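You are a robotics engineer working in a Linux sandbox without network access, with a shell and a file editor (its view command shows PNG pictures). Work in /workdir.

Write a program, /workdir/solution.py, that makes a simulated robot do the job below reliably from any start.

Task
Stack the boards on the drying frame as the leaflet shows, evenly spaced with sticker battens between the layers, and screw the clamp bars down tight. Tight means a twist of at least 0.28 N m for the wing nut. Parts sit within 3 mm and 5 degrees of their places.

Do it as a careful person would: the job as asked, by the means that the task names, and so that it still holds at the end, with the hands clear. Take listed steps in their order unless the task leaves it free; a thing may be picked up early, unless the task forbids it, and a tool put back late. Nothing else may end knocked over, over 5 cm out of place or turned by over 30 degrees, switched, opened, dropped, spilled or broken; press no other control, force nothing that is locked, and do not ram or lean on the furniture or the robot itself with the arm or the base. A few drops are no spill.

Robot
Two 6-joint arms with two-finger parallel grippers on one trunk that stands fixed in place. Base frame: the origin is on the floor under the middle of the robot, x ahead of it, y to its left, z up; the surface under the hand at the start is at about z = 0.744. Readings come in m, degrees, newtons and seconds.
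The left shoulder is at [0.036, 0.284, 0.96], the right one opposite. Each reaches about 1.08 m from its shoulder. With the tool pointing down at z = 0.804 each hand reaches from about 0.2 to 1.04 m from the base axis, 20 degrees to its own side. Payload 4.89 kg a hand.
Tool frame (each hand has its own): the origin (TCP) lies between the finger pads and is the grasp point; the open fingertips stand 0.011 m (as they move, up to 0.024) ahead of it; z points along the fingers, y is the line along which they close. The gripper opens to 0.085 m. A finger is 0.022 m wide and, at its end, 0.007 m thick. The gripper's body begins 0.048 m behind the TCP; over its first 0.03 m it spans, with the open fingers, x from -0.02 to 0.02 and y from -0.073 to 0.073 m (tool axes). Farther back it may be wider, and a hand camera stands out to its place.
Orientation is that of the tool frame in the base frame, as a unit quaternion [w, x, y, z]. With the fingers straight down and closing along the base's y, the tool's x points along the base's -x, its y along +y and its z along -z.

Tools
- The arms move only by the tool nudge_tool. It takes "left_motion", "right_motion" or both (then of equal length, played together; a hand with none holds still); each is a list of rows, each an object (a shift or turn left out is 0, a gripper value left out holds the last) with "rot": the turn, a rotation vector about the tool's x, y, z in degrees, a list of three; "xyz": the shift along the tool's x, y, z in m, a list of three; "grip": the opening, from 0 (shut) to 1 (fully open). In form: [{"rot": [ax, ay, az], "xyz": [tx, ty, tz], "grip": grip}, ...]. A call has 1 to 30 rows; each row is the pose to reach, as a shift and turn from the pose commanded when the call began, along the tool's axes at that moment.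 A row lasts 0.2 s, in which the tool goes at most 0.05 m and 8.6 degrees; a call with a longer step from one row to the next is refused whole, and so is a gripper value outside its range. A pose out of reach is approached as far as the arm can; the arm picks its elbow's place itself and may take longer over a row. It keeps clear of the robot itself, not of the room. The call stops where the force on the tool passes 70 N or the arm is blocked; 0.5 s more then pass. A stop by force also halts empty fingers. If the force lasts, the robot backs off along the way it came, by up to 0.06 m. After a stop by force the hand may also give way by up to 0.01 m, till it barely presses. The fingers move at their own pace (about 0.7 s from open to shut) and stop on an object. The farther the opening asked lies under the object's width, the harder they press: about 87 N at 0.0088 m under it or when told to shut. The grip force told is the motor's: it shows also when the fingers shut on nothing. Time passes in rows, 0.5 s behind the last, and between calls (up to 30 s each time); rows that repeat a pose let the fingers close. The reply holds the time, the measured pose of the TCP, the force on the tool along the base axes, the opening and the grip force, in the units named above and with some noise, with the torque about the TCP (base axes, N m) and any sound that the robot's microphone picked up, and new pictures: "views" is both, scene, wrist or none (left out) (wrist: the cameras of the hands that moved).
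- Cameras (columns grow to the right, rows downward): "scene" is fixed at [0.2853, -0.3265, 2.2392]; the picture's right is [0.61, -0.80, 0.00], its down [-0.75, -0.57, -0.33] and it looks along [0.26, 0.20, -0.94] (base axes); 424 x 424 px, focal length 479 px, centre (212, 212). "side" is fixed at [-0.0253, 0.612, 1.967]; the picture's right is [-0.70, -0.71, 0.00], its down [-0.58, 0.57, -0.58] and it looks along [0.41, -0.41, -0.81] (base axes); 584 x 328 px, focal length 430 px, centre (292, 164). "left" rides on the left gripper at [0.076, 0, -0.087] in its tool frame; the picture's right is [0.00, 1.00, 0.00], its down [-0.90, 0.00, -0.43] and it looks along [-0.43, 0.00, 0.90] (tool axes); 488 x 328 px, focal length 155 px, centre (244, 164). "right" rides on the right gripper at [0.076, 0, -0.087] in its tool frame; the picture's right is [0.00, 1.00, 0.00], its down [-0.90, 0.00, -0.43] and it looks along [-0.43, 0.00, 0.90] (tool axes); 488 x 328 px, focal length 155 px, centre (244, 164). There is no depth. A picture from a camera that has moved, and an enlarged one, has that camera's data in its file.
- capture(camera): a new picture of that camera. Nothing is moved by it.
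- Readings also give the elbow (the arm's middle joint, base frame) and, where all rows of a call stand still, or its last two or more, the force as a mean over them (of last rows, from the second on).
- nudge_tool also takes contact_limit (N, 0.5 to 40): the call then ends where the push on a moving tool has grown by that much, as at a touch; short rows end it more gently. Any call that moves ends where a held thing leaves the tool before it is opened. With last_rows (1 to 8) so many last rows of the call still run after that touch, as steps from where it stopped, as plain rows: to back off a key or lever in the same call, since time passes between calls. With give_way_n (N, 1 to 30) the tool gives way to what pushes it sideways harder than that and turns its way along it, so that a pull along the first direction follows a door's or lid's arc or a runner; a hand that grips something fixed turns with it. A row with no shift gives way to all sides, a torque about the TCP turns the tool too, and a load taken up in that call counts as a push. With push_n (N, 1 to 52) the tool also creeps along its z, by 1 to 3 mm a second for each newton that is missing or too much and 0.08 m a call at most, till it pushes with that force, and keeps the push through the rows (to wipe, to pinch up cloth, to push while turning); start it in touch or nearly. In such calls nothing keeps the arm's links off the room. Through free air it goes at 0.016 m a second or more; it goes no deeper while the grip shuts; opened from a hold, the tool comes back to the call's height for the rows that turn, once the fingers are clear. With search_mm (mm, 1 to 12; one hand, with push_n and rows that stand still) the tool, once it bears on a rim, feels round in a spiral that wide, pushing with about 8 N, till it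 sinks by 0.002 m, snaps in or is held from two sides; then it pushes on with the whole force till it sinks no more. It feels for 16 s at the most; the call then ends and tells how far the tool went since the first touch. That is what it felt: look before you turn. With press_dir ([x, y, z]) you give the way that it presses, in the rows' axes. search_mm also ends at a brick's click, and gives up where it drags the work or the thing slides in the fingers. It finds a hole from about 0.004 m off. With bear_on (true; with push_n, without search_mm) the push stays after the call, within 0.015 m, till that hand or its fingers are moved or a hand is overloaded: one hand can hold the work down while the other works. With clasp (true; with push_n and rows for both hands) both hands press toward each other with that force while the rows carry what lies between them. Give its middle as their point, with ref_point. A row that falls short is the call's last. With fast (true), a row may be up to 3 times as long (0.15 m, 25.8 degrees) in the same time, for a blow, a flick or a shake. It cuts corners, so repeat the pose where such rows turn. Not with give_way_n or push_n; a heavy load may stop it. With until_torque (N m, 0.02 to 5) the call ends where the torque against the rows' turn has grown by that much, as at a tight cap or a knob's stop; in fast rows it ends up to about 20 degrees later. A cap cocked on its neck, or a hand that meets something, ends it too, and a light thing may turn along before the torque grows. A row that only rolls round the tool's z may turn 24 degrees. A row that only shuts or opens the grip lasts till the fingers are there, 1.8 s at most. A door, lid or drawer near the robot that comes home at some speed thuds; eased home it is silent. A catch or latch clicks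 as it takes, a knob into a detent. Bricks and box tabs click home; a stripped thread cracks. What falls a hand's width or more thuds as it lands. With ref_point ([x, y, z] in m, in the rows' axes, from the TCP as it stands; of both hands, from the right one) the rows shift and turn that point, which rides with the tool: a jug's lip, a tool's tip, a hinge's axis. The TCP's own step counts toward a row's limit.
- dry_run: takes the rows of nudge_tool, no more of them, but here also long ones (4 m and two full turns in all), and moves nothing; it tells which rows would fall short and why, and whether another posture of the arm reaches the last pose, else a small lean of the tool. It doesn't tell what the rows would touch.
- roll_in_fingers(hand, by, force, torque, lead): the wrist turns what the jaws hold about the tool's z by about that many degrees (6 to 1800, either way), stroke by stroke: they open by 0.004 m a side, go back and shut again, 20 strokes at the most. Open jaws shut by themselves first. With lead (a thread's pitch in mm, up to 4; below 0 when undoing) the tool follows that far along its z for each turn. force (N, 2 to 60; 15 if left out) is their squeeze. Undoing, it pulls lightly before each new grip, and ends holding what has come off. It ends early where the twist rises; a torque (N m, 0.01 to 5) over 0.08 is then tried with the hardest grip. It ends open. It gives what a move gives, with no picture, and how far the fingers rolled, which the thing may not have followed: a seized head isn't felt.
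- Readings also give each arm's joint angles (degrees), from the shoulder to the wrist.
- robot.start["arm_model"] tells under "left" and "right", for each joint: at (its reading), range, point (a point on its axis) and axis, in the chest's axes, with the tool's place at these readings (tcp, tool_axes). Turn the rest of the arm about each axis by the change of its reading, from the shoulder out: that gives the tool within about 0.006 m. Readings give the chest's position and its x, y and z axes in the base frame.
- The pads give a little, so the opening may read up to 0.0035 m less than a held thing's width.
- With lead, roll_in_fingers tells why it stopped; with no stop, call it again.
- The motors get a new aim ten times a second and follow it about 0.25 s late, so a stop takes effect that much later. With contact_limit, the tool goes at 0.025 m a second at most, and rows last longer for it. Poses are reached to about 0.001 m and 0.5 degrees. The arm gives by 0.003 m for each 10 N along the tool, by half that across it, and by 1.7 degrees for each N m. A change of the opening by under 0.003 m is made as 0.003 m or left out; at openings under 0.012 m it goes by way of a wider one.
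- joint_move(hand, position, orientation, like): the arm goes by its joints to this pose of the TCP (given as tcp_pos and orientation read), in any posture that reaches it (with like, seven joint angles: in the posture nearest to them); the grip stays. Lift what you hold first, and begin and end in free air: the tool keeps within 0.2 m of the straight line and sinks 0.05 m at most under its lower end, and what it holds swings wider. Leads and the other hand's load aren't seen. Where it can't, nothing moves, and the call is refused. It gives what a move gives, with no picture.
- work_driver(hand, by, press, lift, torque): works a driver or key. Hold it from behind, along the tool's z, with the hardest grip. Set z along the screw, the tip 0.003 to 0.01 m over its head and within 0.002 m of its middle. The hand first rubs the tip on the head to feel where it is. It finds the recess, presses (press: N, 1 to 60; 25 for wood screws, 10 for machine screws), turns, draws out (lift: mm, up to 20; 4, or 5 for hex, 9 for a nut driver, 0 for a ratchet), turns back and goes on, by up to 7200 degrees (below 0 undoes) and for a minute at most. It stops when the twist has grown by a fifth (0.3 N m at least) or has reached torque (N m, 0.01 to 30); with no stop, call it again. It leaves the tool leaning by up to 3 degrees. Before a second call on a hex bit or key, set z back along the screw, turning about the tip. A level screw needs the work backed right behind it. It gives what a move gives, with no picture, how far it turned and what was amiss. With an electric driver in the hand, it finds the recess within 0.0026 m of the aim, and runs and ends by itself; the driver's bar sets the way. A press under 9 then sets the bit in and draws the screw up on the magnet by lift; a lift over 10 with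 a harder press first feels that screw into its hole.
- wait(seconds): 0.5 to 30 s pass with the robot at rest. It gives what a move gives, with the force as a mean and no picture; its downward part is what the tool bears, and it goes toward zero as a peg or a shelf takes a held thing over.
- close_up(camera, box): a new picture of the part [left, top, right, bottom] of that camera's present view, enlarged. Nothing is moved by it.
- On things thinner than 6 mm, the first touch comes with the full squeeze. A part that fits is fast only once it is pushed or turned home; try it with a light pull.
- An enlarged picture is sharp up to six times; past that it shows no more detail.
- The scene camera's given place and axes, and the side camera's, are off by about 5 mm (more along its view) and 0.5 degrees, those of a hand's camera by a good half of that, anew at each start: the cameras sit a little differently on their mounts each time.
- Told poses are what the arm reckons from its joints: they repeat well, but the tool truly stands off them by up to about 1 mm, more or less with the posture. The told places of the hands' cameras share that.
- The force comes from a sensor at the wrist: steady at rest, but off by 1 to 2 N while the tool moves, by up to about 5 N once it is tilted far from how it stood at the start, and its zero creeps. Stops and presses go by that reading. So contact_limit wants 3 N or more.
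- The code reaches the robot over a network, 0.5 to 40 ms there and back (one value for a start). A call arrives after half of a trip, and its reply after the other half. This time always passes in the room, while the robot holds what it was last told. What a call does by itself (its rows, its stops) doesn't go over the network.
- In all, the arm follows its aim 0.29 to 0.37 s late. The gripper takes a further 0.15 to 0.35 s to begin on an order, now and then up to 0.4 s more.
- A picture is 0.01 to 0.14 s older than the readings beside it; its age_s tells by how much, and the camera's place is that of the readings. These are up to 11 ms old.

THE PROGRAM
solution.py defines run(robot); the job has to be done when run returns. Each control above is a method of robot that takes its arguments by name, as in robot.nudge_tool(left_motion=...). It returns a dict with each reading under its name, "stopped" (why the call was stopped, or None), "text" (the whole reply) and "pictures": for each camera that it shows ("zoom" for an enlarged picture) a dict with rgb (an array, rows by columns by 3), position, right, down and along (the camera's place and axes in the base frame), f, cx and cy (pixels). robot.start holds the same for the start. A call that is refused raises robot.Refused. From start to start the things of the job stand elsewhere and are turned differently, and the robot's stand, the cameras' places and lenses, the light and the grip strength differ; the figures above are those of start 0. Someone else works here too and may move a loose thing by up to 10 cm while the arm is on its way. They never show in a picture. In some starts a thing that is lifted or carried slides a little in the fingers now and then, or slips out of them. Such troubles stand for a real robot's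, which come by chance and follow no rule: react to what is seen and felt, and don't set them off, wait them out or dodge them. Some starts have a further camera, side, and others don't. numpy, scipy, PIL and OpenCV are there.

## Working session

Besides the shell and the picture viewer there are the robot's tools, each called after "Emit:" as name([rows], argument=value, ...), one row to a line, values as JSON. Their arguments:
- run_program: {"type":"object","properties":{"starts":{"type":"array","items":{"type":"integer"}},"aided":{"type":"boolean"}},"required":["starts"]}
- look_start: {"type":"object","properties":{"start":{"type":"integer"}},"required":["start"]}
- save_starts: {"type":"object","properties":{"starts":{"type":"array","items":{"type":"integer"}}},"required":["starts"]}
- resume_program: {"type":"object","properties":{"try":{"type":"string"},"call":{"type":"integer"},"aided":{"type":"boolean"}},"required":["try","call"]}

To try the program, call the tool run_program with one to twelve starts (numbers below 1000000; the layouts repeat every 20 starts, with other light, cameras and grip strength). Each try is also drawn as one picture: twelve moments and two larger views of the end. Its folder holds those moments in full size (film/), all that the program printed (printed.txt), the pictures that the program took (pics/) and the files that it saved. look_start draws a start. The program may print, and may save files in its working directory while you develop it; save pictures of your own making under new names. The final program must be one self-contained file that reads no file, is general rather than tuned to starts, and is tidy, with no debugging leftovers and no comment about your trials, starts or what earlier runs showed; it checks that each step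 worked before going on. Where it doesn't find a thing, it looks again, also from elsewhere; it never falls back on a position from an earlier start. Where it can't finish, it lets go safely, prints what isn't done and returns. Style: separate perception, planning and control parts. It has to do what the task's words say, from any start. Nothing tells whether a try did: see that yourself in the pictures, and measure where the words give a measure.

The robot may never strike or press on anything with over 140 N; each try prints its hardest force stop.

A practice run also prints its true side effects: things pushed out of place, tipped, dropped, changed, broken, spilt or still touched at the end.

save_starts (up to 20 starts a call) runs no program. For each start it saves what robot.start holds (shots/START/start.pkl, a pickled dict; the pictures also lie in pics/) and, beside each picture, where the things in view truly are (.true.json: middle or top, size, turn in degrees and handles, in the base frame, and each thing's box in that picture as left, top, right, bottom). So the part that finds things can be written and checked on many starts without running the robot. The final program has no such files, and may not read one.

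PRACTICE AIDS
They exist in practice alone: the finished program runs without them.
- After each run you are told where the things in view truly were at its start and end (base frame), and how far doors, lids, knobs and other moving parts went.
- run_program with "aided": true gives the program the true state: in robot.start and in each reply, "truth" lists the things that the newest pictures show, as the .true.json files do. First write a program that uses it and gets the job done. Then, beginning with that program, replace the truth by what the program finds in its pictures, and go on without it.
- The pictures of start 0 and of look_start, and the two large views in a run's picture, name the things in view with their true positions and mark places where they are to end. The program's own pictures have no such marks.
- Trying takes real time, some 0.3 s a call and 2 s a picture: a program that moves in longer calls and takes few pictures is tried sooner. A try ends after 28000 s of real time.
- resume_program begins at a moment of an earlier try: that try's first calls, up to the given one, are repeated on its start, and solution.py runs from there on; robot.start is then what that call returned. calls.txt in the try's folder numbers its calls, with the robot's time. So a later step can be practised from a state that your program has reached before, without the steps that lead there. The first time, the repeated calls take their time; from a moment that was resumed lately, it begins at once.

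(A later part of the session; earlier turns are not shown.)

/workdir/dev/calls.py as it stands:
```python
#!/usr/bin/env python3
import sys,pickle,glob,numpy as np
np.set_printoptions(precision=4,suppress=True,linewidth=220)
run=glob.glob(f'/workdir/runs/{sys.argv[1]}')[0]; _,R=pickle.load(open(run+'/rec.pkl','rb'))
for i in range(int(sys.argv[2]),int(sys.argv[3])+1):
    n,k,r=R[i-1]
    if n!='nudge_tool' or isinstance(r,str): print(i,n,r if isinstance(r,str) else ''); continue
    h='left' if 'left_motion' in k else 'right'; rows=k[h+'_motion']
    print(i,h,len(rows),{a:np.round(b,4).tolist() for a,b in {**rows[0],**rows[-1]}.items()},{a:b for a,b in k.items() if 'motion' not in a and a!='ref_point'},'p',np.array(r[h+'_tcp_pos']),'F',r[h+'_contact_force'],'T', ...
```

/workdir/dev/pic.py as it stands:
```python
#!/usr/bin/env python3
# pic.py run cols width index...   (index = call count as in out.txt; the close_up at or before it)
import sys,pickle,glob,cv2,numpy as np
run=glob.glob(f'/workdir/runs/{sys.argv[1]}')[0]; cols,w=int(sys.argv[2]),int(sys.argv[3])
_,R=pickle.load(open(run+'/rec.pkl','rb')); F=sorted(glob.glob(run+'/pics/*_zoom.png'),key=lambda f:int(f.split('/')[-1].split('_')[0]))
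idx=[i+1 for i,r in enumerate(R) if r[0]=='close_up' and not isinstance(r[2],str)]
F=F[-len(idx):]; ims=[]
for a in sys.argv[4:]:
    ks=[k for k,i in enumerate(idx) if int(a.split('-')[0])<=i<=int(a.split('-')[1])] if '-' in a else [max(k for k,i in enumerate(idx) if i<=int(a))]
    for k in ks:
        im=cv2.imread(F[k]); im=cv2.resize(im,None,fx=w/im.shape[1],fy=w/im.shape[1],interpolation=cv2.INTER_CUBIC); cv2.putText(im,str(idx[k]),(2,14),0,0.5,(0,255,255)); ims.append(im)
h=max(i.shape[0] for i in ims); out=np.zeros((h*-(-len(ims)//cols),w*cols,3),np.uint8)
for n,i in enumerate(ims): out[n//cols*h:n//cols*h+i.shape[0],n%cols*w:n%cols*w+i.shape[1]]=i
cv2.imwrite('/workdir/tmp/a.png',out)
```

```bash
cd /workdir && dev/L 025_start9 20 219 170; python3 dev/calls.py 025_start9 334 337;  python3 dev/calls.py 025_start9 361 363; cat runs/025_start9/printed.txt
```

```text
[34 64s] calibrated left 0.8312827988528884 [ 0.5363 -0.0011 0.7465] 87.70552299962536 [-0.0016 0.0005 -0.003 ] [-0.085 0.0256 -0.0955]
[40 74s] loose [('win', [0.37, 0.14]), ('win', [0.38, 0.03]), ('win', [0.27, 0.09]), ('win', [0.26, -0.14]), ('ora', [0.54, 0.38]), ('ora', [0.4, 0.33]), ('ora', [0.74, 0
[40 74s] SLOT 0 dark board
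[42 89s] inspect dark board [0.3175 0.3507 0.7465] -> [0.3175 0.352 0.7465] 87.0 0.42 True
[43 89s] grasp 0.64 left [-0.05 0. 0.0282] [-0. 0. -1.] 0.056 room 0.0152 roll -83
[45 98s] still there 0.99 1.0 [-0.1 -0.1 0. ]mm [ 0. 0. -0.05]deg
[49 105s] load 0.98 1.0 [-0.5 -0.1 -0.8]mm [ 0.02 0.36 -0.03]deg gap 0.042
[51 107s] load 1.0 1.0 [ 0.1 -0.2 -0.4]mm [ 0.01 -0.28 0.02]deg gap 0.042
[53 111s] load 0.97 0.88 [-0. -0.1 -0.5]mm [-0.01 0.44 -0.14]deg gap 0.042
[54 111s] frame 0.86 0.86 [0.4 0. 0. ]mm [0. 0. 0.03]deg
[57 118s] load 1.0 1.0 [0.1 0.1 1.4]mm [ 0.02 -0.53 0.06]deg gap 0.042
[60 122s] seat -0.0 [-0.3 -0.3 -1.3] [-0.04 -0.06 0.01] [0. 0. 0.]mm [-0.3 0.01 0.1 ]deg
[65 129s] frame 0.88 0.85 [-0.3 0. 0. ]mm [0. 0. 0.]deg
[65 129s] RESULT dark board 0.99 1.0 [0.2 0.2 0. ]mm [ 0. 0. -0.07]deg
[65 129s] SLOT 1 dark board
[67 133s] inspect dark board [0.6185 0.3432 0.7465] -> [0.6182 0.3432 0.7465] 88.5 0.52 True
[69 133s] grasp 0.29 left [-0.05 0. 0.0282] [-0. 0. -1.] 0.056 room 0.0017 roll -88
[71 138s] still there 1.0 1.0 [-0.5 -0.8 0. ]mm [ 0. 0. -0.05]deg
[75 144s] load 1.0 1.0 [-0.2 -0.3 0.1]mm [ 0.03 0.09 -0.09]deg gap 0.042
[77 146s] load 1.0 1.0 [-0. -0.2 0.1]mm [ 0.03 -0.13 -0.13]deg gap 0.042
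[79 150s] load 0.98 0.94 [-0.4 -0.1 -0.7]mm [ 0. 0.31 -0.07]deg gap 0.042
[80 150s] frame 0.86 0.85 [-0.1 -0. 0. ]mm [0. 0. 0.04]deg
[83 157s] load 0.98 1.0 [0.4 0. 1.4]mm [ 0.01 -0.58 0.05]deg gap 0.042
[86 161s] seat 0.0007 [-1. -0.4 2.9] [0.58 0. 0.22] [-0.2 -0.2 -0.7]mm [ 0.01 -0.23 0.12]deg
[91 168s] frame 0.84 0.78 [0.1 0.1 0. ]mm [ 0. 0. -0.03]deg
[91 168s] RESULT dark board 1.0 0.99 [0.1 0.3 0. ]mm [ 0. 0. -0.07]deg
[91 168s] RESULT dark board 0.89 1.0 [-0. 0. 0.]mm [ 0. 0. -0.05]deg
[91 168s] SLOT 2 dark board
[95 181s] inspect dark board [ 0.2545 -0.3486 0.7465] -> [ 0.255 -0.3486 0.7465] 87.5 0.49 True
[97 181s] ~ right hand would fall short: row 30 (row 30: the arm would meet the robot's body; short by 0.008 m and 0.0 degrees; no clear posture reaches the last pose fro
[98 181s] ~ left hand would fall short: row 27, 28, 29, 30 (row 27: the arm would meet the other arm; short by 0.054 m and 3.0 degrees; no clear posture reaches the last 
[99 181s] ~ left hand would fall short: row 27, 28, 29, 30 (row 27: the arm would meet the other arm; short by 0.081 m and 4.0 degrees; no clear posture reaches the last 
[100 181s] ~ left hand would fall short: row 27, 28, 29, 30 (row 27: the arm would meet the other arm; short by 0.054 m and 3.0 degrees; no clear posture reaches the last
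[101 181s] ~ left hand would fall short: row 27, 28, 29, 30 (row 27: the arm would meet the other arm; short by 0.081 m and 4.0 degrees; no clear posture reaches the last
[103 181s] ~ left hand would fall short: row 26, 27, 28, 29, 30 (row 26: the arm would meet the other arm; short by 0.02 m and 1.0 degrees; no clear posture reaches the l
[103 181s] grasp 7.15 right [ 0.05 -0.005 0.0302] [-0.2247 0.0096 -0.9744] 0.056 room 0.0191 roll 89
[105 190s] still there 0.65 0.0 [0. 6.9 0. ]mm [ 0. 0. -0.08]deg
[105 190s] SETBACK the dark board is no longer where it was [ 0.2622 -0.298 0.8165]
[105 190s] SLOT 2 dark board
[108 194s] inspect dark board [ 0.255 -0.3486 0.7465] -> [ 0.239 -0.4405 0.7465] 87.4 0.22 False
[110 196s] inspect dark board [ 0.239 -0.4405 0.7465] -> [ 0.2387 -0.4403 0.7465] 87.4 0.48 True
[111 196s] ~ right hand would fall short: row 16, 17, 18, 19, 20, 21, 22, 23, 24, 25, 26, 27, 28, 29, 30 (row 16: the arm would meet the robot's body; short by 0.002 m an
[112 196s] ~ right hand would fall short: row 16, 17, 18, 19, 20, 21, 22, 23, 24, 25, 26, 27, 28, 29, 30 (row 16: the arm would meet the robot's body; short by 0.002 m an
[113 196s] ~ right hand would fall short: row 20, 21, 22, 23, 24, 25, 26, 27, 28, 29, 30 (row 20: the arm would meet the robot's body; short by 0.004 m and 7.0 degrees; n
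[114 196s] ~ left hand would fall short: row 27, 28, 29, 30 (row 27: the arm would meet the other arm; short by 0.03 m and 1.0 degrees; no clear posture reaches the last 
[115 196s] ~ right hand would fall short: row 20, 21, 22, 23, 24, 25, 26, 27, 28, 29, 30 (row 20: the arm would meet the robot's body; short by 0.005 m and 10.0 degrees; 
[116 196s] ~ right hand would fall short: row 20, 21, 22, 23, 24, 25, 26, 27, 28, 29, 30 (row 20: the arm would meet the robot's body; short by 0.004 m and 7.0 degrees; n
[117 196s] ~ left hand would fall short: row 27, 28, 29, 30 (row 27: the arm would meet the other arm; short by 0.03 m and 1.0 degrees; no clear posture reaches the last 
[118 196s] ~ right hand would fall short: row 30 (row 30: the arm would meet the robot's body; short by 0.016 m and 0.0 degrees; no clear posture reaches the last pose fr
[119 196s] ~ left hand would fall short: row 27, 28, 29, 30 (row 27: the arm would meet the other arm; short by 0.071 m and 4.0 degrees; no clear posture reaches the last
[120 196s] ~ left hand would fall short: row 27, 28, 29, 30 (row 27: the arm would meet the other arm; short by 0.025 m and 1.0 degrees; no clear posture reaches the last
[121 196s] ~ left hand would fall short: row 27, 28, 29, 30 (row 27: the arm would meet the other arm; short by 0.031 m and 1.0 degrees; no clear posture reaches the last
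[122 196s] ~ left hand would fall short: row 27, 28, 29, 30 (row 27: the arm would meet the other arm; short by 0.022 m and 1.0 degrees; no clear posture reaches the last
[123 196s] ~ right hand would fall short: row 30 (row 30: the arm would meet the robot's body; short by 0.021 m and 0.0 degrees; no clear posture reaches the last pose fr
[125 196s] ~ left hand would fall short: row 27, 28, 29, 30 (row 27: the arm would meet the other arm; short by 0.071 m and 4.0 degrees; no clear posture reaches the last
[126 196s] ~ left hand would fall short: row 27, 28, 29, 30 (row 27: the arm would meet the other arm; short by 0.025 m and 1.0 degrees; no clear posture reaches the last
[127 196s] ~ left hand would fall short: row 27, 28, 29, 30 (row 27: the arm would meet the other arm; short by 0.031 m and 1.0 degrees; no clear posture reaches the last
[128 196s] ~ right hand would fall short: row 30 (row 30: the arm would meet the robot's body; short by 0.025 m and 0.0 degrees; no clear posture reaches the last pose fr
[129 196s] ~ left hand would fall short: row 27, 28, 29, 30 (row 27: the arm would meet the other arm; short by 0.013 m and 1.0 degrees; no clear posture reaches the last
[130 196s] ~ left hand would fall short: row 27, 28, 29, 30 (row 27: the arm would meet the other arm; short by 0.048 m and 2.0 degrees; no clear posture reaches the last
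[131 196s] ~ left hand would fall short: row 27, 28, 29, 30 (row 27: the arm would meet the other arm; short by 0.052 m and 3.0 degrees; no clear posture reaches the last
[132 196s] ~ left hand would fall short: row 27, 28, 29, 30 (row 27: the arm would meet the other arm; short by 0.075 m and 3.0 degrees; no clear posture reaches the last
[133 196s] ~ left hand would fall short: row 27, 28, 29, 30 (row 27: the arm would meet the other arm; short by 0.03 m and 1.0 degrees; no clear posture reaches the last 
[134 196s] ~ left hand would fall short: row 28, 29, 30 (row 28: the arm would meet the other arm; short by 0.055 m and 3.0 degrees; no clear posture reaches the last pos
[135 196s] ~ left hand would fall short: row 27, 28, 29, 30 (row 27: the arm would meet the other arm; short by 0.052 m and 3.0 degrees; no clear posture reaches the last
[136 196s] ~ left hand would fall short: row 27, 28, 29, 30 (row 27: the arm would meet the other arm; short by 0.075 m and 3.0 degrees; no clear posture reaches the last
[137 196s] ~ left hand would fall short: row 27, 28, 29, 30 (row 27: the arm would meet the other arm; short by 0.07 m and 3.0 degrees; no clear posture reaches the last 
[138 196s] ~ left hand would fall short: row 27, 28, 29, 30 (row 27: the arm would meet the other arm; short by 0.047 m and 2.0 degrees; no clear posture reaches the last
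[139 196s] ~ left hand would fall short: row 28, 29, 30 (row 28: the arm would meet the other arm; short by 0.055 m and 3.0 degrees; no clear posture reaches the last pos
[140 196s] ~ left hand would fall short: row 26, 27, 28, 29, 30 (row 26: the arm would meet the other arm; short by 0.017 m and 1.0 degrees; no clear posture reaches the 
[141 196s] ~ left hand would fall short: row 27, 28, 29, 30 (row 27: the arm would meet the other arm; short by 0.012 m and 1.0 degrees; no clear posture reaches the last
[142 196s] ~ left hand would fall short: row 27, 28, 29, 30 (row 27: the arm would meet the other arm; short by 0.044 m and 2.0 degrees; no clear posture reaches the last
[143 196s] ~ left hand would fall short: row 27, 28, 29, 30 (row 27: the arm would meet the other arm; short by 0.016 m and 1.0 degrees; no clear posture reaches the last
[144 196s] ~ left hand would fall short: row 27, 28, 29, 30 (row 27: the arm would meet the other arm; short by 0.007 m and 0.0 degrees; no clear posture reaches the last
[145 196s] ~ right hand would fall short: row 11, 12, 13, 14, 15, 16, 17, 18, 19, 20, 21, 22, 23, 24, 25, 26, 27, 28, 29, 30 (row 11: the arm would meet the robot's body;
[146 196s] ~ left hand would fall short: row 27, 28, 29, 30 (row 27: the arm would meet the other arm; short by 0.07 m and 3.0 degrees; no clear posture reaches the last 
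[147 196s] ~ left hand would fall short: row 27, 28, 29, 30 (row 27: the arm would meet the other arm; short by 0.047 m and 2.0 degrees; no clear posture reaches the last
[148 196s] ~ left hand would fall short: row 27, 28, 29, 30 (row 27: the arm would meet the other arm; short by 0.004 m and 0.0 degrees; no clear posture reaches the last
[149 196s] ~ left hand would fall short: row 27, 28, 29, 30 (row 27: the arm would meet the other arm; short by 0.064 m and 3.0 degrees; no clear posture reaches the last
[150 196s] ~ left hand would fall short: row 27, 28, 29, 30 (row 27: the arm would meet the other arm; short by 0.012 m and 1.0 degrees; no clear posture reaches the last
[151 196s] ~ left hand would fall short: row 27, 28, 29, 30 (row 27: the arm would meet the other arm; short by 0.007 m and 0.0 degrees; no clear posture reaches the last
[152 196s] ~ left hand would fall short: row 27, 28, 29, 30 (row 27: the arm would meet the other arm; short by 0.007 m and 0.0 degrees; no clear posture reaches the last
[153 196s] ~ left hand would fall short: row 27, 28, 29, 30 (row 27: the arm would meet the other arm; short by 0.037 m and 2.0 degrees; no clear posture reaches the last
[154 196s] ~ left hand would fall short: row 27, 28, 29, 30 (row 27: the arm would meet the other arm; short by 0.07 m and 3.0 degrees; no clear posture reaches the last 
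[155 196s] ~ left hand would fall short: row 26, 27, 28, 29, 30 (row 26: the arm would meet the other arm; short by 0.021 m and 1.0 degrees; no clear posture reaches the 
[156 196s] ~ left hand would fall short: row 27, 28, 29, 30 (row 27: the arm would meet the other arm; short by 0.059 m and 3.0 degrees; no clear posture reaches the last
[157 196s] ~ left hand would fall short: row 28, 29, 30 (row 28: the arm would meet the other arm; short by 0.052 m and 2.0 degrees; no clear posture reaches the last pos
[158 196s] ~ left hand would fall short: row 28, 29, 30 (row 28: the arm would meet the other arm; short by 0.048 m and 2.0 degrees; no clear posture reaches the last pos
[159 196s] ~ left hand would fall short: row 28, 29, 30 (row 28: the arm would meet the other arm; short by 0.01 m and 0.0 degrees; no clear posture reaches the last pose
[160 196s] ~ right hand would fall short: row 30 (row 30: the arm would meet the robot's body; short by 0.005 m and 0.0 degrees; no clear posture reaches the last pose fr
[161 196s] ~ left hand would fall short: row 27, 28, 29, 30 (row 27: the arm would meet the other arm; short by 0.007 m and 0.0 degrees; no clear posture reaches the last
[162 196s] ~ left hand would fall short: row 26, 27, 28, 29, 30 (row 26: the arm would meet the other arm; short by 0.032 m and 2.0 degrees; no clear posture reaches the 
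[163 196s] ~ left hand would fall short: row 27, 28, 29, 30 (row 27: the arm would meet the other arm; short by 0.053 m and 3.0 degrees; no clear posture reaches the last
[164 196s] ~ left hand would fall short: row 27, 28, 29, 30 (row 27: the arm would meet the other arm; short by 0.005 m and 0.0 degrees; no clear posture reaches the last
[165 196s] ~ left hand would fall short: row 27, 28, 29, 30 (row 27: the arm would meet the other arm; short by 0.045 m and 2.0 degrees; no clear posture reaches the last
[166 196s] ~ left hand would fall short: row 26, 27, 28, 29, 30 (row 26: the arm would meet the other arm; short by 0.009 m and 0.0 degrees; no clear posture reaches the 
[167 196s] ~ left hand would fall short: row 27, 28, 29, 30 (row 27: the arm would meet the other arm; short by 0.061 m and 3.0 degrees; no clear posture reaches the last
[168 196s] ~ left hand would fall short: row 27, 28, 29, 30 (row 27: the arm would meet the other arm; short by 0.032 m and 1.0 degrees; no clear posture reaches the last
[169 196s] ~ left hand would fall short: row 28, 29, 30 (row 28: the arm would meet the other arm; short by 0.01 m and 0.0 degrees; no clear posture reaches the last pose
[170 196s] ~ left hand would fall short: row 28, 29, 30 (row 28: the arm would meet the other arm; short by 0.056 m and 2.0 degrees; no clear posture reaches the last pos
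[171 196s] ~ left hand would fall short: row 27, 28, 29, 30 (row 27: the arm would meet the other arm; short by 0.079 m and 4.0 degrees; no clear posture reaches the last
[172 196s] ~ left hand would fall short: row 28, 29, 30 (row 28: the arm would meet the other arm; short by 0.055 m and 2.0 degrees; no clear posture reaches the last pos
[173 196s] ~ left hand would fall short: row 27, 28, 29, 30 (row 27: the arm would meet the other arm; short by 0.026 m and 1.0 degrees; no clear posture reaches the last
[174 196s] ~ left hand would fall short: row 26, 27, 28, 29, 30 (row 26: the arm would meet the other arm; short by 0.023 m and 1.0 degrees; no clear posture reaches the 
[175 196s] ~ left hand would fall short: row 27, 28, 29, 30 (row 27: the arm would meet the other arm; short by 0.012 m and 1.0 degrees; no clear posture reaches the last
[176 196s] ~ left hand would fall short: row 28, 29, 30 (row 28: the arm would meet the other arm; short by 0.075 m and 3.0 degrees; no clear posture reaches the last pos
[177 196s] ~ right hand would fall short: row 11, 12, 13, 14, 15, 16, 17, 18, 19, 20, 21, 22, 23, 24, 25, 26, 27, 28, 29, 30 (row 11: the arm would meet the robot's body;
[178 196s] ~ left hand would fall short: row 27, 28, 29, 30 (row 27: the arm would meet the other arm; short by 0.027 m and 1.0 degrees; no clear posture reaches the last
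[179 196s] ~ left hand would fall short: row 26, 27, 28, 29, 30 (row 26: the arm would meet the other arm; short by 0.005 m and 0.0 degrees; no clear posture reaches the 
[180 196s] ~ left hand would fall short: row 26, 27, 28, 29, 30 (row 26: the arm would meet the other arm; short by 0.036 m and 2.0 degrees; no clear posture reaches the 
[181 196s] ~ left hand would fall short: row 28, 29, 30 (row 28: the arm would meet the other arm; short by 0.066 m and 3.0 degrees; no clear posture reaches the last pos
[182 196s] ~ left hand would fall short: row 28, 29, 30 (row 28: the arm would meet the other arm; short by 0.042 m and 2.0 degrees; no clear posture reaches the last pos
[183 196s] ~ left hand would fall short: row 27, 28, 29, 30 (row 27: the arm would meet the other arm; short by 0.012 m and 1.0 degrees; no clear posture reaches the last
[184 196s] ~ left hand would fall short: row 28, 29, 30 (row 28: the arm would meet the other arm; short by 0.076 m and 4.0 degrees; no clear posture reaches the last pos
[185 196s] ~ left hand would fall short: row 28, 29, 30 (row 28: the arm would meet the other arm; short by 0.028 m and 1.0 degrees; no clear posture reaches the last pos
[186 196s] ~ left hand would fall short: row 28, 29, 30 (row 28: the arm would meet the other arm; short by 0.005 m and 0.0 degrees; no clear posture reaches the last pos
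[187 196s] ~ left hand would fall short: row 26, 27, 28, 29, 30 (row 26: the arm would meet the other arm; short by 0.045 m and 2.0 degrees; no clear posture reaches the 
[188 196s] ~ left hand would fall short: row 27, 28, 29, 30 (row 27: the arm would meet the other arm; short by 0.06 m and 3.0 degrees; no clear posture reaches the last 
[189 196s] ~ left hand would fall short: row 28, 29, 30 (row 28: the arm would meet the other arm; short by 0.074 m and 3.0 degrees; no clear posture reaches the last pos
[190 196s] ~ left hand would fall short: row 27, 28, 29, 30 (row 27: the arm would meet the other arm; short by 0.033 m and 2.0 degrees; no clear posture reaches the last
[191 196s] ~ left hand would fall short: row 26, 27, 28, 29, 30 (row 26: the arm would meet the other arm; short by 0.022 m and 1.0 degrees; no clear posture reaches the 
[192 196s] ~ left hand would fall short: row 27, 28, 29, 30 (row 27: the arm would meet the other arm; short by 0.072 m and 3.0 degrees; no clear posture reaches the last
[193 196s] ~ left hand would fall short: row 27, 28, 29, 30 (row 27: the arm would meet the other arm; short by 0.012 m and 1.0 degrees; no clear posture reaches the last
[194 196s] ~ left hand would fall short: row 28, 29, 30 (row 28: the arm would meet the other arm; short by 0.046 m and 2.0 degrees; no clear posture reaches the last pos
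[195 196s] ~ left hand would fall short: row 27, 28, 29, 30 (row 27: the arm would meet the other arm; short by 0.036 m and 2.0 degrees; no clear posture reaches the last
[196 196s] ~ left hand would fall short: row 27, 28, 29, 30 (row 27: the arm would meet the other arm; short by 0.025 m and 1.0 degrees; no clear posture reaches the last
[197 196s] ~ left hand would fall short: row 28, 29, 30 (row 28: the arm would meet the other arm; short by 0.065 m and 3.0 degrees; no clear posture reaches the last pos
[198 196s] ~ left hand would fall short: row 27, 28, 29, 30 (row 27: the arm would meet the other arm; short by 0.016 m and 1.0 degrees; no clear posture reaches the last
[199 196s] ~ left hand would fall short: row 26, 27, 28, 29, 30 (row 26: the arm would meet the other arm; short by 0.02 m and 1.0 degrees; no clear posture reaches the l
[200 196s] ~ left hand would fall short: row 26, 27, 28, 29, 30 (row 26: the arm would meet the other arm; short by 0.051 m and 2.0 degrees; no clear posture reaches the 
[201 196s] ~ left hand would fall short: row 28, 29, 30 (row 28: the arm would meet the other arm; short by 0.077 m and 4.0 degrees; no clear posture reaches the last pos
[202 196s] ~ left hand would fall short: row 28, 29, 30 (row 28: the arm would meet the other arm; short by 0.037 m and 2.0 degrees; no clear posture reaches the last pos
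[203 196s] ~ left hand would fall short: row 27, 28, 29, 30 (row 27: the arm would meet the other arm; short by 0.016 m and 1.0 degrees; no clear posture reaches the last
[204 196s] ~ left hand would fall short: row 28, 29, 30 (row 28: the arm would meet the other arm; short by 0.067 m and 3.0 degrees; no clear posture reaches the last pos
[205 196s] ~ left hand would fall short: row 28, 29, 30 (row 28: the arm would meet the other arm; short by 0.039 m and 2.0 degrees; no clear posture reaches the last pos
[206 196s] ~ left hand would fall short: row 28, 29, 30 (row 28: the arm would meet the other arm; short by 0.01 m and 0.0 degrees; no clear posture reaches the last pose
[207 196s] ~ left hand would fall short: row 27, 28, 29, 30 (row 27: the arm would meet the other arm; short by 0.02 m and 1.0 degrees; no clear posture reaches the last 
[208 196s] ~ left hand would fall short: row 26, 27, 28, 29, 30 (row 26: the arm would meet the other arm; short by 0.036 m and 2.0 degrees; no clear posture reaches the 
[209 196s] ~ left hand would fall short: row 27, 28, 29, 30 (row 27: the arm would meet the other arm; short by 0.081 m and 4.0 degrees; no clear posture reaches the last
[210 196s] ~ left hand would fall short: row 28, 29, 30 (row 28: the arm would meet the other arm; short by 0.08 m and 4.0 degrees; no clear posture reaches the last pose
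[211 196s] ~ left hand would fall short: row 28, 29, 30 (row 28: the arm would meet the other arm; short by 0.038 m and 1.0 degrees; another posture of the arm reaches th
[212 196s] ~ left hand would fall short: row 27, 28, 29, 30 (row 27: the arm would meet the other arm; short by 0.043 m and 2.0 degrees; no clear posture reaches the last
[212 196s] grasp 15.99 right [-0.0584 -0.0031 0.0311] [-0.1165 0.4753 -0.8721] 0.056 room 0.025 roll -157
[214 208s] still there 1.0 1.0 [ 0.2 -0.2 0. ]mm [ 0. 0. -0.12]deg
[218 214s] load 0.84 1.0 [ 1.6 6.6 16.8]mm [-0.46 -7.1 2.77]deg gap 0.0436
334 left 2 {'xyz': [0.0002, 0.0, 0.0041], 'rot': [0.0162, 0.4465, 0.006]} {} p [0.5392 0.0487 0.8742] F [-0.4, 0.2, -1.0] T [0.04, -0.06, 0.04] gap 0.0432 60.6 
335 left 5 {'xyz': [-0.0001, 0.0, 0.019], 'rot': [-0.0159, 0.0801, 0.0187]} {'contact_limit': 8} p [0.5392 0.0485 0.8566] F [-0.9, -0.1, 2.9] T [-0.57, 0.02, -0.01] gap 0.0432 60.4 
336 left 5 {'xyz': [-0.0, 0.0, 0.003], 'rot': [0.0, 0.0, 0.0]} {'contact_limit': 5.0} p [0.5391 0.0488 0.8566] F [0.0, -0.5, 1.2] T [0.21, 0.0, 0.04] gap 0.0432 60.2 stopped in row 5 (left hand): 
337 left 6 {'xyz': [-0.0, 0.0, 0.0043], 'rot': [0.0, 0.0, 0.0]} {'contact_limit': 5.0} p [0.5389 0.0486 0.8566] F [-0.4, -0.2, 1.3] T [0.02, -0.01, 0.05] gap 0.0432 60.4 stopped in row 5 (left hand): 
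361 left 5 {'xyz': [-0.0002, 0.0002, 0.019], 'rot': [-0.0893, 0.0005, 0.0165]} {'contact_limit': 8} p [0.5393 0.048  0.8566] F [-0.3, 0.1, 3.1] T [-0.51, 0.13, -0.02] gap 0.0432 60.6 
362 left 5 {'xyz': [-0.0, 0.0, 0.003], 'rot': [0.0, 0.0, 0.0]} {'contact_limit': 5.0} p [0.5395 0.0482 0.8566] F [0.2, 0.5, 0.8] T [-0.05, 0.05, 0.03] gap 0.0432 60.8 stopped in row 5 (left hand): 
363 left 7 {'xyz': [-0.0001, 0.0, 0.0051], 'rot': [0.0, 0.0, 0.0]} {'contact_limit': 5.0} p [0.5394 0.0481 0.8566] F [0.0, -0.5, 1.0] T [0.01, 0.01, -0.01] gap 0.0432 61.1 stopped in row 5 (left hand): 
Setback: the dark board is no longer where it was
Setback: the orange board does not go down into its place
Giving up: no orange board was found that the fingers can get at
Not done. Not in place: orange board, sticker batten, sticker batten, pale board, pale board, pale board, clamp bar, clamp bar, wing nut, wing nut, wing nut, wing nut. Tight wing nuts: 0.
```

View /workdir/runs/025_start9/film.png

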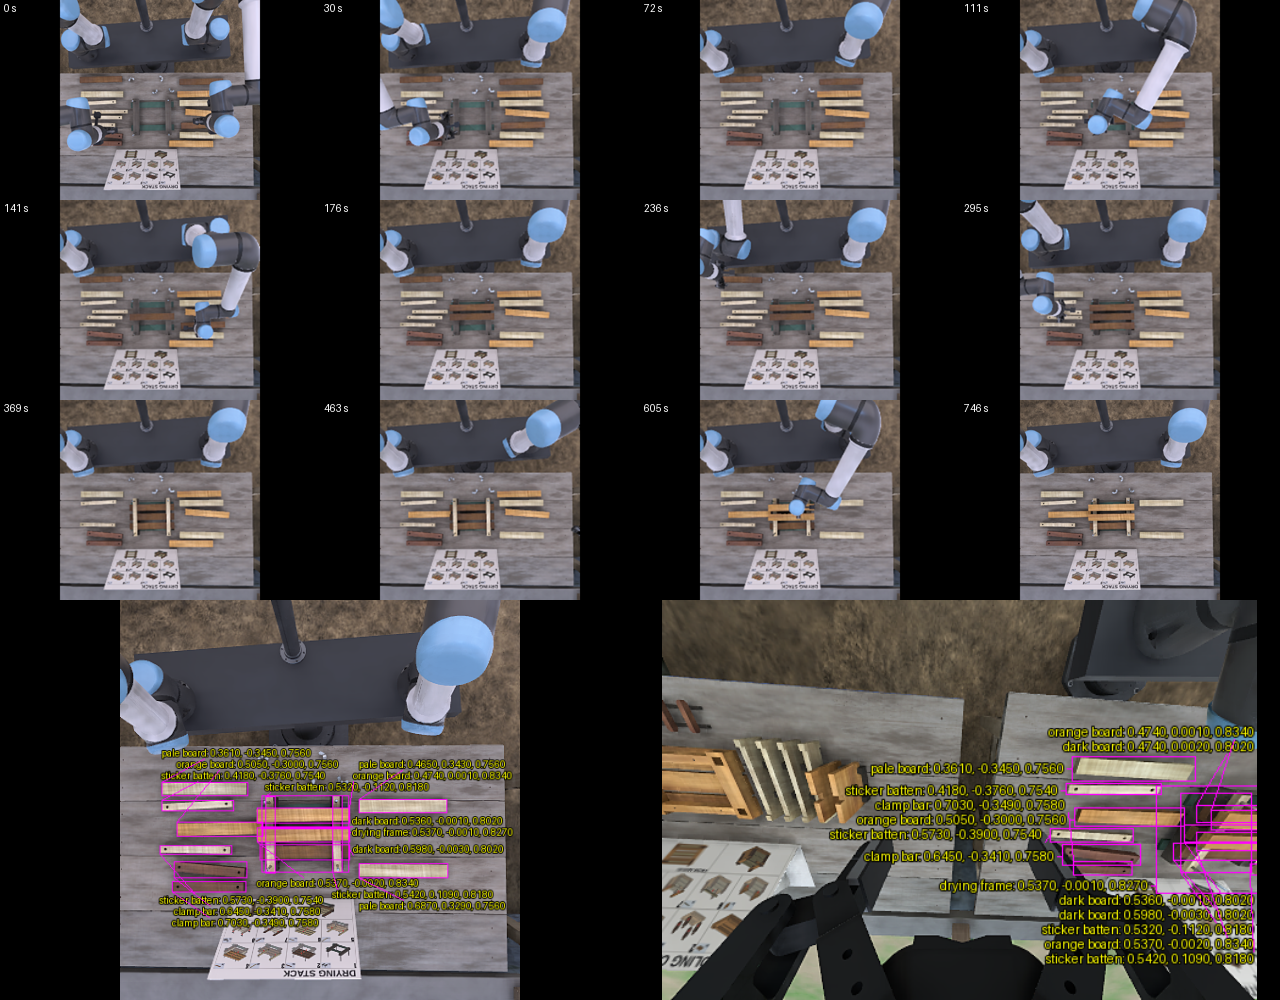

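```bash
cd /workdir && cat > dev/L <<'EOF'
#!/bin/bash
# L run from to [width]
awk -v a=$2 -v b=$3 '{n=substr($1,2)+0} n>=a&&n<=b' /workdir/runs/$1/out.txt | grep -v "${SKIP:-would fall short\|RESULT}" | sed 's/np.float64//g; s/  */ /g' | cut -c1-${4:-170}
EOF
dev/L 025_start14 0 500 150 | grep "grasp\|SETBACK\|seat\|no entry\|put down\|leant\|SLOT"; dev/L 025_start14 125 145 140
```

```text
[40 75s] SLOT 0 dark board
[43 90s] grasp 0.03 left [0.05 0. 0.0282] [ 0. -0. -1.] 0.056 room 0.0141 roll 113
[60 119s] seat 0.0003 [-0.1 0.1 -1.1] [-0.05 0.03 0. ] [-0.2 -0.4 -0.3]mm [-0.1 -0.31 -0.08]deg
[65 126s] SLOT 1 dark board
[68 129s] grasp 0.02 left [ 0.05 -0. 0.0282] [ 0. 0. -1.] 0.056 room 0.0094 roll 101
[85 158s] seat 0.0009 [ 0. 0.1 -0.3] [-0.13 0. 0.03] [-0.1 -0.4 -0.9]mm [-0.04 -0.26 0.37]deg
[90 165s] SLOT 2 dark board
[96 178s] grasp 0.03 right [-0.05 0. 0.0282] [-0. 0. -1.] 0.056 room 0.0133 roll -95
[113 206s] seat 0.0011 [ 0.3 -0.1 -0.8] [-0.18 -0.06 0.06] [ 0.5 0. -1.1]mm [-0.05 -0.01 -0. ]deg
[118 213s] SLOT 3 sticker batten
[122 216s] grasp 0.01 right [-0.025 0. 0.0271] [-0. 0. -1.] 0.038 room 0.0072 roll -90
[140 247s] seat 0.003 [-0.2 -0.2 4.9] [-0.02 -0.6 0.01] [-0.8 0.1 -3. ]mm [-0.04 -0.93 -0.04]deg
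[153 267s] seat 0.005 [-2.8 -0.4 7.7] [-0.06 -0.88 -0.04] [-0.9 0.3 -5. ]mm [-0.08 -1.48 0.19]deg
[168 288s] seat 0.0037 [0.8 0.8 5.5] [-0.02 -0.64 0.07] [-0.1 -0.1 -3.7]mm [-0.07 -1.44 0.14]deg
[169 288s] SETBACK the sticker batten does not go down into its place [ 0.6042 -0.0851 0.8369]
[174 294s] put down [ 0.809 -0.2342 0.7448] [-0.0038 0.0343 -0.9994] 91
[181 306s] SLOT 3 sticker batten
[185 310s] grasp 0.01 right [0.025 0. 0.0271] [ 0. 0. -1.] 0.038 room 0.0104 roll 92
[204 342s] seat 0.0025 [ 0. 0.1 -0.4] [-0.02 -0.12 0.01] [-0.3 0.1 -2.5]mm [ 0.21 -0.45 -0.08]deg
[210 349s] SLOT 4 sticker batten
[213 353s] grasp 0.01 right [ 0.025 -0. 0.0271] [ 0. -0. -1.] 0.038 room 0.0033 roll 95
[231 384s] seat 0.0044 [-1.1 -0.2 7.1] [ 0.06 -0.76 -0.05] [-0.4 0.3 -4.4]mm [-0.21 -1.71 0.35]deg
[244 403s] seat 0.004 [-0.3 0.7 5.6] [ 0.01 -0.66 0.02] [-0.6 0.2 -4. ]mm [-0.21 -1.68 -0.2 ]deg
[261 428s] seat 0.0075 [-0.2 -0.1 0.2] [-0.03 -0.09 -0.01] [-0.1 1.4 -7.6]mm [-0.06 -3.74 0.46]deg
[262 428s] SETBACK the sticker batten does not go down into its place [0.5887 0.1359 0.8358]
[265 432s] put down [ 0.877 -0.0137 0.7448] [-0.0379 0.054 -0.9978] 74
[272 443s] SLOT 4 sticker batten
[278 462s] grasp 0.05 left [ 0.025 -0. 0.0271] [ 0. 0. -1.] 0.038 room 0.025 roll 51
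[297 493s] seat 0.0024 [-1.4 0.1 4.2] [ 0.1 -0.43 0.07] [-0.8 -0.2 -2.4]mm [ 0.08 -0.7 0.14]deg
[303 500s] SLOT 5 orange board
[309 504s] grasp 0.98 left [-0.05 0. 0.0282] [-0. 0. -1.] 0.049 room 0.0018 roll -81
[329 534s] seat 0.0018 [-0.2 0.4 3.2] [-0.04 0.05 0.01] [-0.4 0.2 -1.8]mm [ 0.11 -0.79 -0.09]deg
[334 541s] SLOT 6 orange board
[338 545s] grasp 1.28 left [-0.05 0. 0.0282] [-0. 0. -1.] 0.049 room 0.0015 roll -83
[340 549s] SETBACK the orange board is no longer where it was [0.8432 0.3175 0.8129]
[340 549s] SLOT 6 orange board
[347 555s] grasp 0.01 left [-0.05 0. 0.0282] [-0. 0. -1.] 0.056 room 0.0217 roll -89
[364 582s] seat 0.0006 [ 0.3 -0.2 1.8] [0.11 0.04 0.03] [-0. -0.8 -0.6]mm [ 0.03 -0.43 -0.16]deg
[369 590s] SLOT 7 orange board
[373 594s] grasp 0.02 left [-0.05 -0. 0.0282] [-0. 0. -1.] 0.056 room 0.0032 roll -66
[390 621s] seat 0.0008 [ 0. -0.4 0. ] [0.15 0. 0. ] [-0.2 -0.1 -0.8]mm [-0.18 -0.54 0.11]deg
[395 628s] SLOT 8 sticker batten
[402 643s] grasp 9.64 right [0.025 0.0038 0.0289] [ 0.1563 -0.0071 -0.9877] 0.038 room -0.0025 roll 94
[406 659s] SETBACK the fingers met something beside the sticker batten [ 0.6861 -0.2757 0.779 ]
[406 659s] SLOT 8 sticker batten
[412 663s] grasp 8.77 right [0.025 0.0054 0.03 ] [ 0.2247 -0.0102 -0.9744] 0.038 room -0.0003 roll 94
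[429 691s] no entry [ 0.2 0.8 -0.4] [-0.05 -0.09 0.02] [-0.2 0.8 -9.9]mm [ 0.19 -0.71 0.1 ]deg
[440 702s] no entry [-0.4 0.5 0.9] [-0.08 0.11 0. ] [-0. -0.1 -9.3]mm [ 0.01 -0.09 -0.14]deg
[453 716s] no entry [-0.8 1.6 -0.5] [-0.04 0.06 0. ] [-0. 1. -5.4]mm [-0.22 0.13 0.05]deg
[453 716s] SETBACK the sticker batten does not go down into its place [ 0.604 -0.0844 0.9315]
[456 717s] put down [ 0.6284 -0.2633 0.7448] [ 0.0007 0.0087 -1. ] -65
[463 728s] SLOT 8 sticker batten
[468 732s] grasp 0.01 right [-0.025 0. 0.0271] [-0. 0. -1.] 0.038 room 0.025 roll -64
[487 767s] seat 0.0031 [-0.6 1. -0.3] [-0.15 -0.14 0. ] [-0.2 0.4 -3.1]mm [ 0.06 -1.21 0.23]deg
[493 774s] SLOT 9 sticker batten
[496 778s] grasp 0.01 right [0.025 0. 0.0271] [ 0. -0. -1.] 0.038 room 0.0113 roll 92
[128 228s] load 0.78 0.7 [ 1.2 -0.2 4. ]mm [-0.01 -0.57 0.1 ]deg gap 0.0241
[130 230s] load 1.0 1.0 [-0.3 -0. -0.6]mm [ 0. -0.49 -0.02]deg gap 0.0241
[132 234s] load 0.99 1.0 [ 0.3 -0.2 0.2]mm [ 0.01 -0.6 -0.08]deg gap 0.0241
[133 234s] frame 0.89 0.87 [0.1 0.3 0. ]mm [ 0. 0. -0.04]deg
[136 237s] load 1.0 1.0 [-0.2 -0.3 -0.2]mm [0.03 0.61 0.05]deg gap 0.0241
[140 247s] seat 0.003 [-0.2 -0.2 4.9] [-0.02 -0.6 0.01] [-0.8 0.1 -3. ]mm [-0.04 -0.93 -0.04]deg
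[141 247s] load 0.7 0.54 [-0.2 0.4 3.3]mm [-0.03 -1.45 -0.07]deg gap 0.0241
[143 252s] load 1.0 1.0 [ 0.6 -0.4 -0.8]mm [ 0.03 -0.34 0.08]deg gap 0.0241
[145 254s] load 1.0 1.0 [-0.1 -0.1 -0.3]mm [ 0.01 0.22 -0.09]deg gap 0.0241
```

```bash
cd /workdir && dev/L 025_start8 138 165 150; echo ...; dev/L 025_start8 190 300 150 | head -40; python3 dev/pic.py 025_start8 3 420 148-155 200-207
```

```text
[139 236s] grasp 3.14 left [-0.05 -0.0019 0.0281] [-0.0871 0.0042 -0.9962] 0.056 room 0.01 roll -83
[141 245s] still there 0.97 0.79 [-0.3 -0.4 0. ]mm [0. 0. 0.01]deg
[145 251s] load 0.96 0.94 [-0.9 0.1 -0.9]mm [-0.04 -0.08 -0.06]deg gap 0.0428
[147 253s] load 0.98 1.0 [0.4 0.1 0.3]mm [-0.05 0.25 0.03]deg gap 0.0428
[148 254s] ~ stopped in row 4 (left hand): the held thing left the tool; the commanded pose is now the measured one
[148 254s] SETBACK the dark board slipped out of the fingers [0.3049 0.306 0.9434]
[155 262s] DROPPED [0.3047 0.3561 0.9144] (148, 155)
[155 262s] SLOT 2 dark board
[159 267s] inspect dark board [0.3047 0.3561 0.7301] -> [0.2988 0.3499 0.7301] 79.0 0.22 True
[163 267s] grasp 2.52 left [-0.05 -0.0019 0.0281] [-0.0856 0.0166 -0.9962] 0.056 room 0.018 roll -77
[165 272s] still there 0.96 1.0 [ 0.5 -0.3 0. ]mm [0. 0. 0.13]deg
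...
[191 317s] inspect sticker batten [ 0.5129 -0.3124 0.7301] -> [ 0.5131 -0.3124 0.7301] 86.5 0.32 True
[193 317s] grasp 2.83 right [0.025 0. 0.0271] [ 0. -0. -1.] 0.031 room 0.0006 roll 93
[195 325s] still there 0.99 1.0 [-0.1 0.4 0. ]mm [0. 0. 0.]deg
[199 332s] load 0.87 0.9 [-0.1 -0. 0.7]mm [-0. 0.24 -0.19]deg gap 0.024
[200 334s] ~ stopped in row 5 (right hand): the held thing left the tool; the commanded pose is now the measured one
[200 334s] SETBACK the sticker batten slipped out of the fingers [ 0.5149 -0.287 0.7967]
[207 343s] DROPPED [ 0.5133 -0.3127 0.7706] (200, 207)
[207 343s] SLOT 3 sticker batten
[209 345s] inspect sticker batten [ 0.5133 -0.3127 0.7301] -> [ 0.5543 -0.3405 0.7301] 85.0 0.29 True
[211 348s] inspect sticker batten [ 0.5543 -0.3405 0.7301] -> [ 0.5545 -0.3406 0.7301] 85.0 0.29 True
[212 348s] grasp 0.01 right [0.025 0. 0.0271] [ 0. -0. -1.] 0.038 room 0.0056 roll 92
[214 353s] still there 0.97 0.85 [-0.6 0.4 0. ]mm [0. 0. 0.06]deg
[218 360s] load 0.93 1.0 [-0.4 0.2 0.6]mm [-0.03 0.27 -0.04]deg gap 0.024
[220 362s] load 1.0 1.0 [ 0. -0.1 0.2]mm [ 0.02 0.48 -0.11]deg gap 0.024
[222 366s] load 1.0 1.0 [0.4 0.1 0.5]mm [-0.01 0.05 0.02]deg gap 0.024
[223 366s] frame 0.86 0.9 [-0.1 0.5 0. ]mm [0. 0. 0.12]deg
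[226 369s] load 1.0 1.0 [-0.6 0.1 0.3]mm [-0.03 0.67 0.03]deg gap 0.024
[230 380s] seat 0.0027 [-1. -0.1 4.4] [-0.15 -0.43 -0.05] [ 0.1 0.2 -2.7]mm [ 0. -0.78 0.03]deg
[231 380s] load 0.61 0.47 [ 5.5 0.1 -0.3]mm [-0.01 -2.34 0.11]deg gap 0.024
[233 384s] load 1.0 1.0 [-5.4 0. -0.7]mm [-0.01 1.46 -0.1 ]deg gap 0.024
[235 386s] load 1.0 1.0 [-0.1 -0.1 0.3]mm [0.01 0.36 0.02]deg gap 0.024
[236 386s] frame 0.83 0.87 [-0.1 -0.3 0. ]mm [0. 0. 0.]deg
[239 389s] load 1.0 1.0 [ 0.3 -0.2 0.7]mm [0.01 0.2 0.05]deg gap 0.024
[243 399s] seat 0.0015 [-0.7 0.2 3. ] [-0.08 -0.45 0.03] [-0.4 -0.1 -1.5]mm [-0.03 -0.8 0.08]deg
[248 407s] frame 0.8 0.88 [ 0.1 -0.3 0. ]mm [ 0. 0. -0.02]deg
[248 407s] SLOT 4 sticker batten
[250 411s] inspect sticker batten [ 0.4618 -0.3191 0.7301] -> [ 0.4615 -0.3193 0.7301] 91.0 0.33 True
[251 411s] grasp 0.01 right [ 0.025 -0. 0.0271] [ 0. 0. -1.] 0.038 room 0.0157 roll 88
[253 415s] still there 1.0 1.0 [0.1 0.3 0. ]mm [0. 0. 0.02]deg
[254 417s] ~ stopped in row 10 (right hand): touch
[255 418s] ~ stopped in row 3 (right hand): touch
[255 418s] SETBACK the fingers met something beside the sticker batten [ 0.462 -0.2944 0.7711]
[255 418s] SLOT 4 sticker batten
[258 422s] inspect sticker batten [ 0.4615 -0.3193 0.7301] -> [ 0.4615 -0.3193 0.7301] 91.0 0.33 True
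[260 422s] grasp 0.52 right [0.045 0. 0.0271] [ 0. 0. -1.] 0.038 room 0.0153 roll 91
[262 426s] still there 0.98 1.0 [-0. 0. 0.]mm [0. 0. 0.05]deg
[263 429s] ~ stopped in row 10 (right hand): touch
[267 434s] load 1.0 1.0 [-0. 0.3 0.3]mm [-0.02 -0.08 -0.11]deg gap 0.024
[269 436s] load 1.0 1.0 [0.2 0.2 0.1]mm [-0.02 0.21 -0.05]deg gap 0.024
[271 440s] load 1.0 1.0 [-0.1 -0. -0.1]mm [-0. -0.16 -0.01]deg gap 0.024
```

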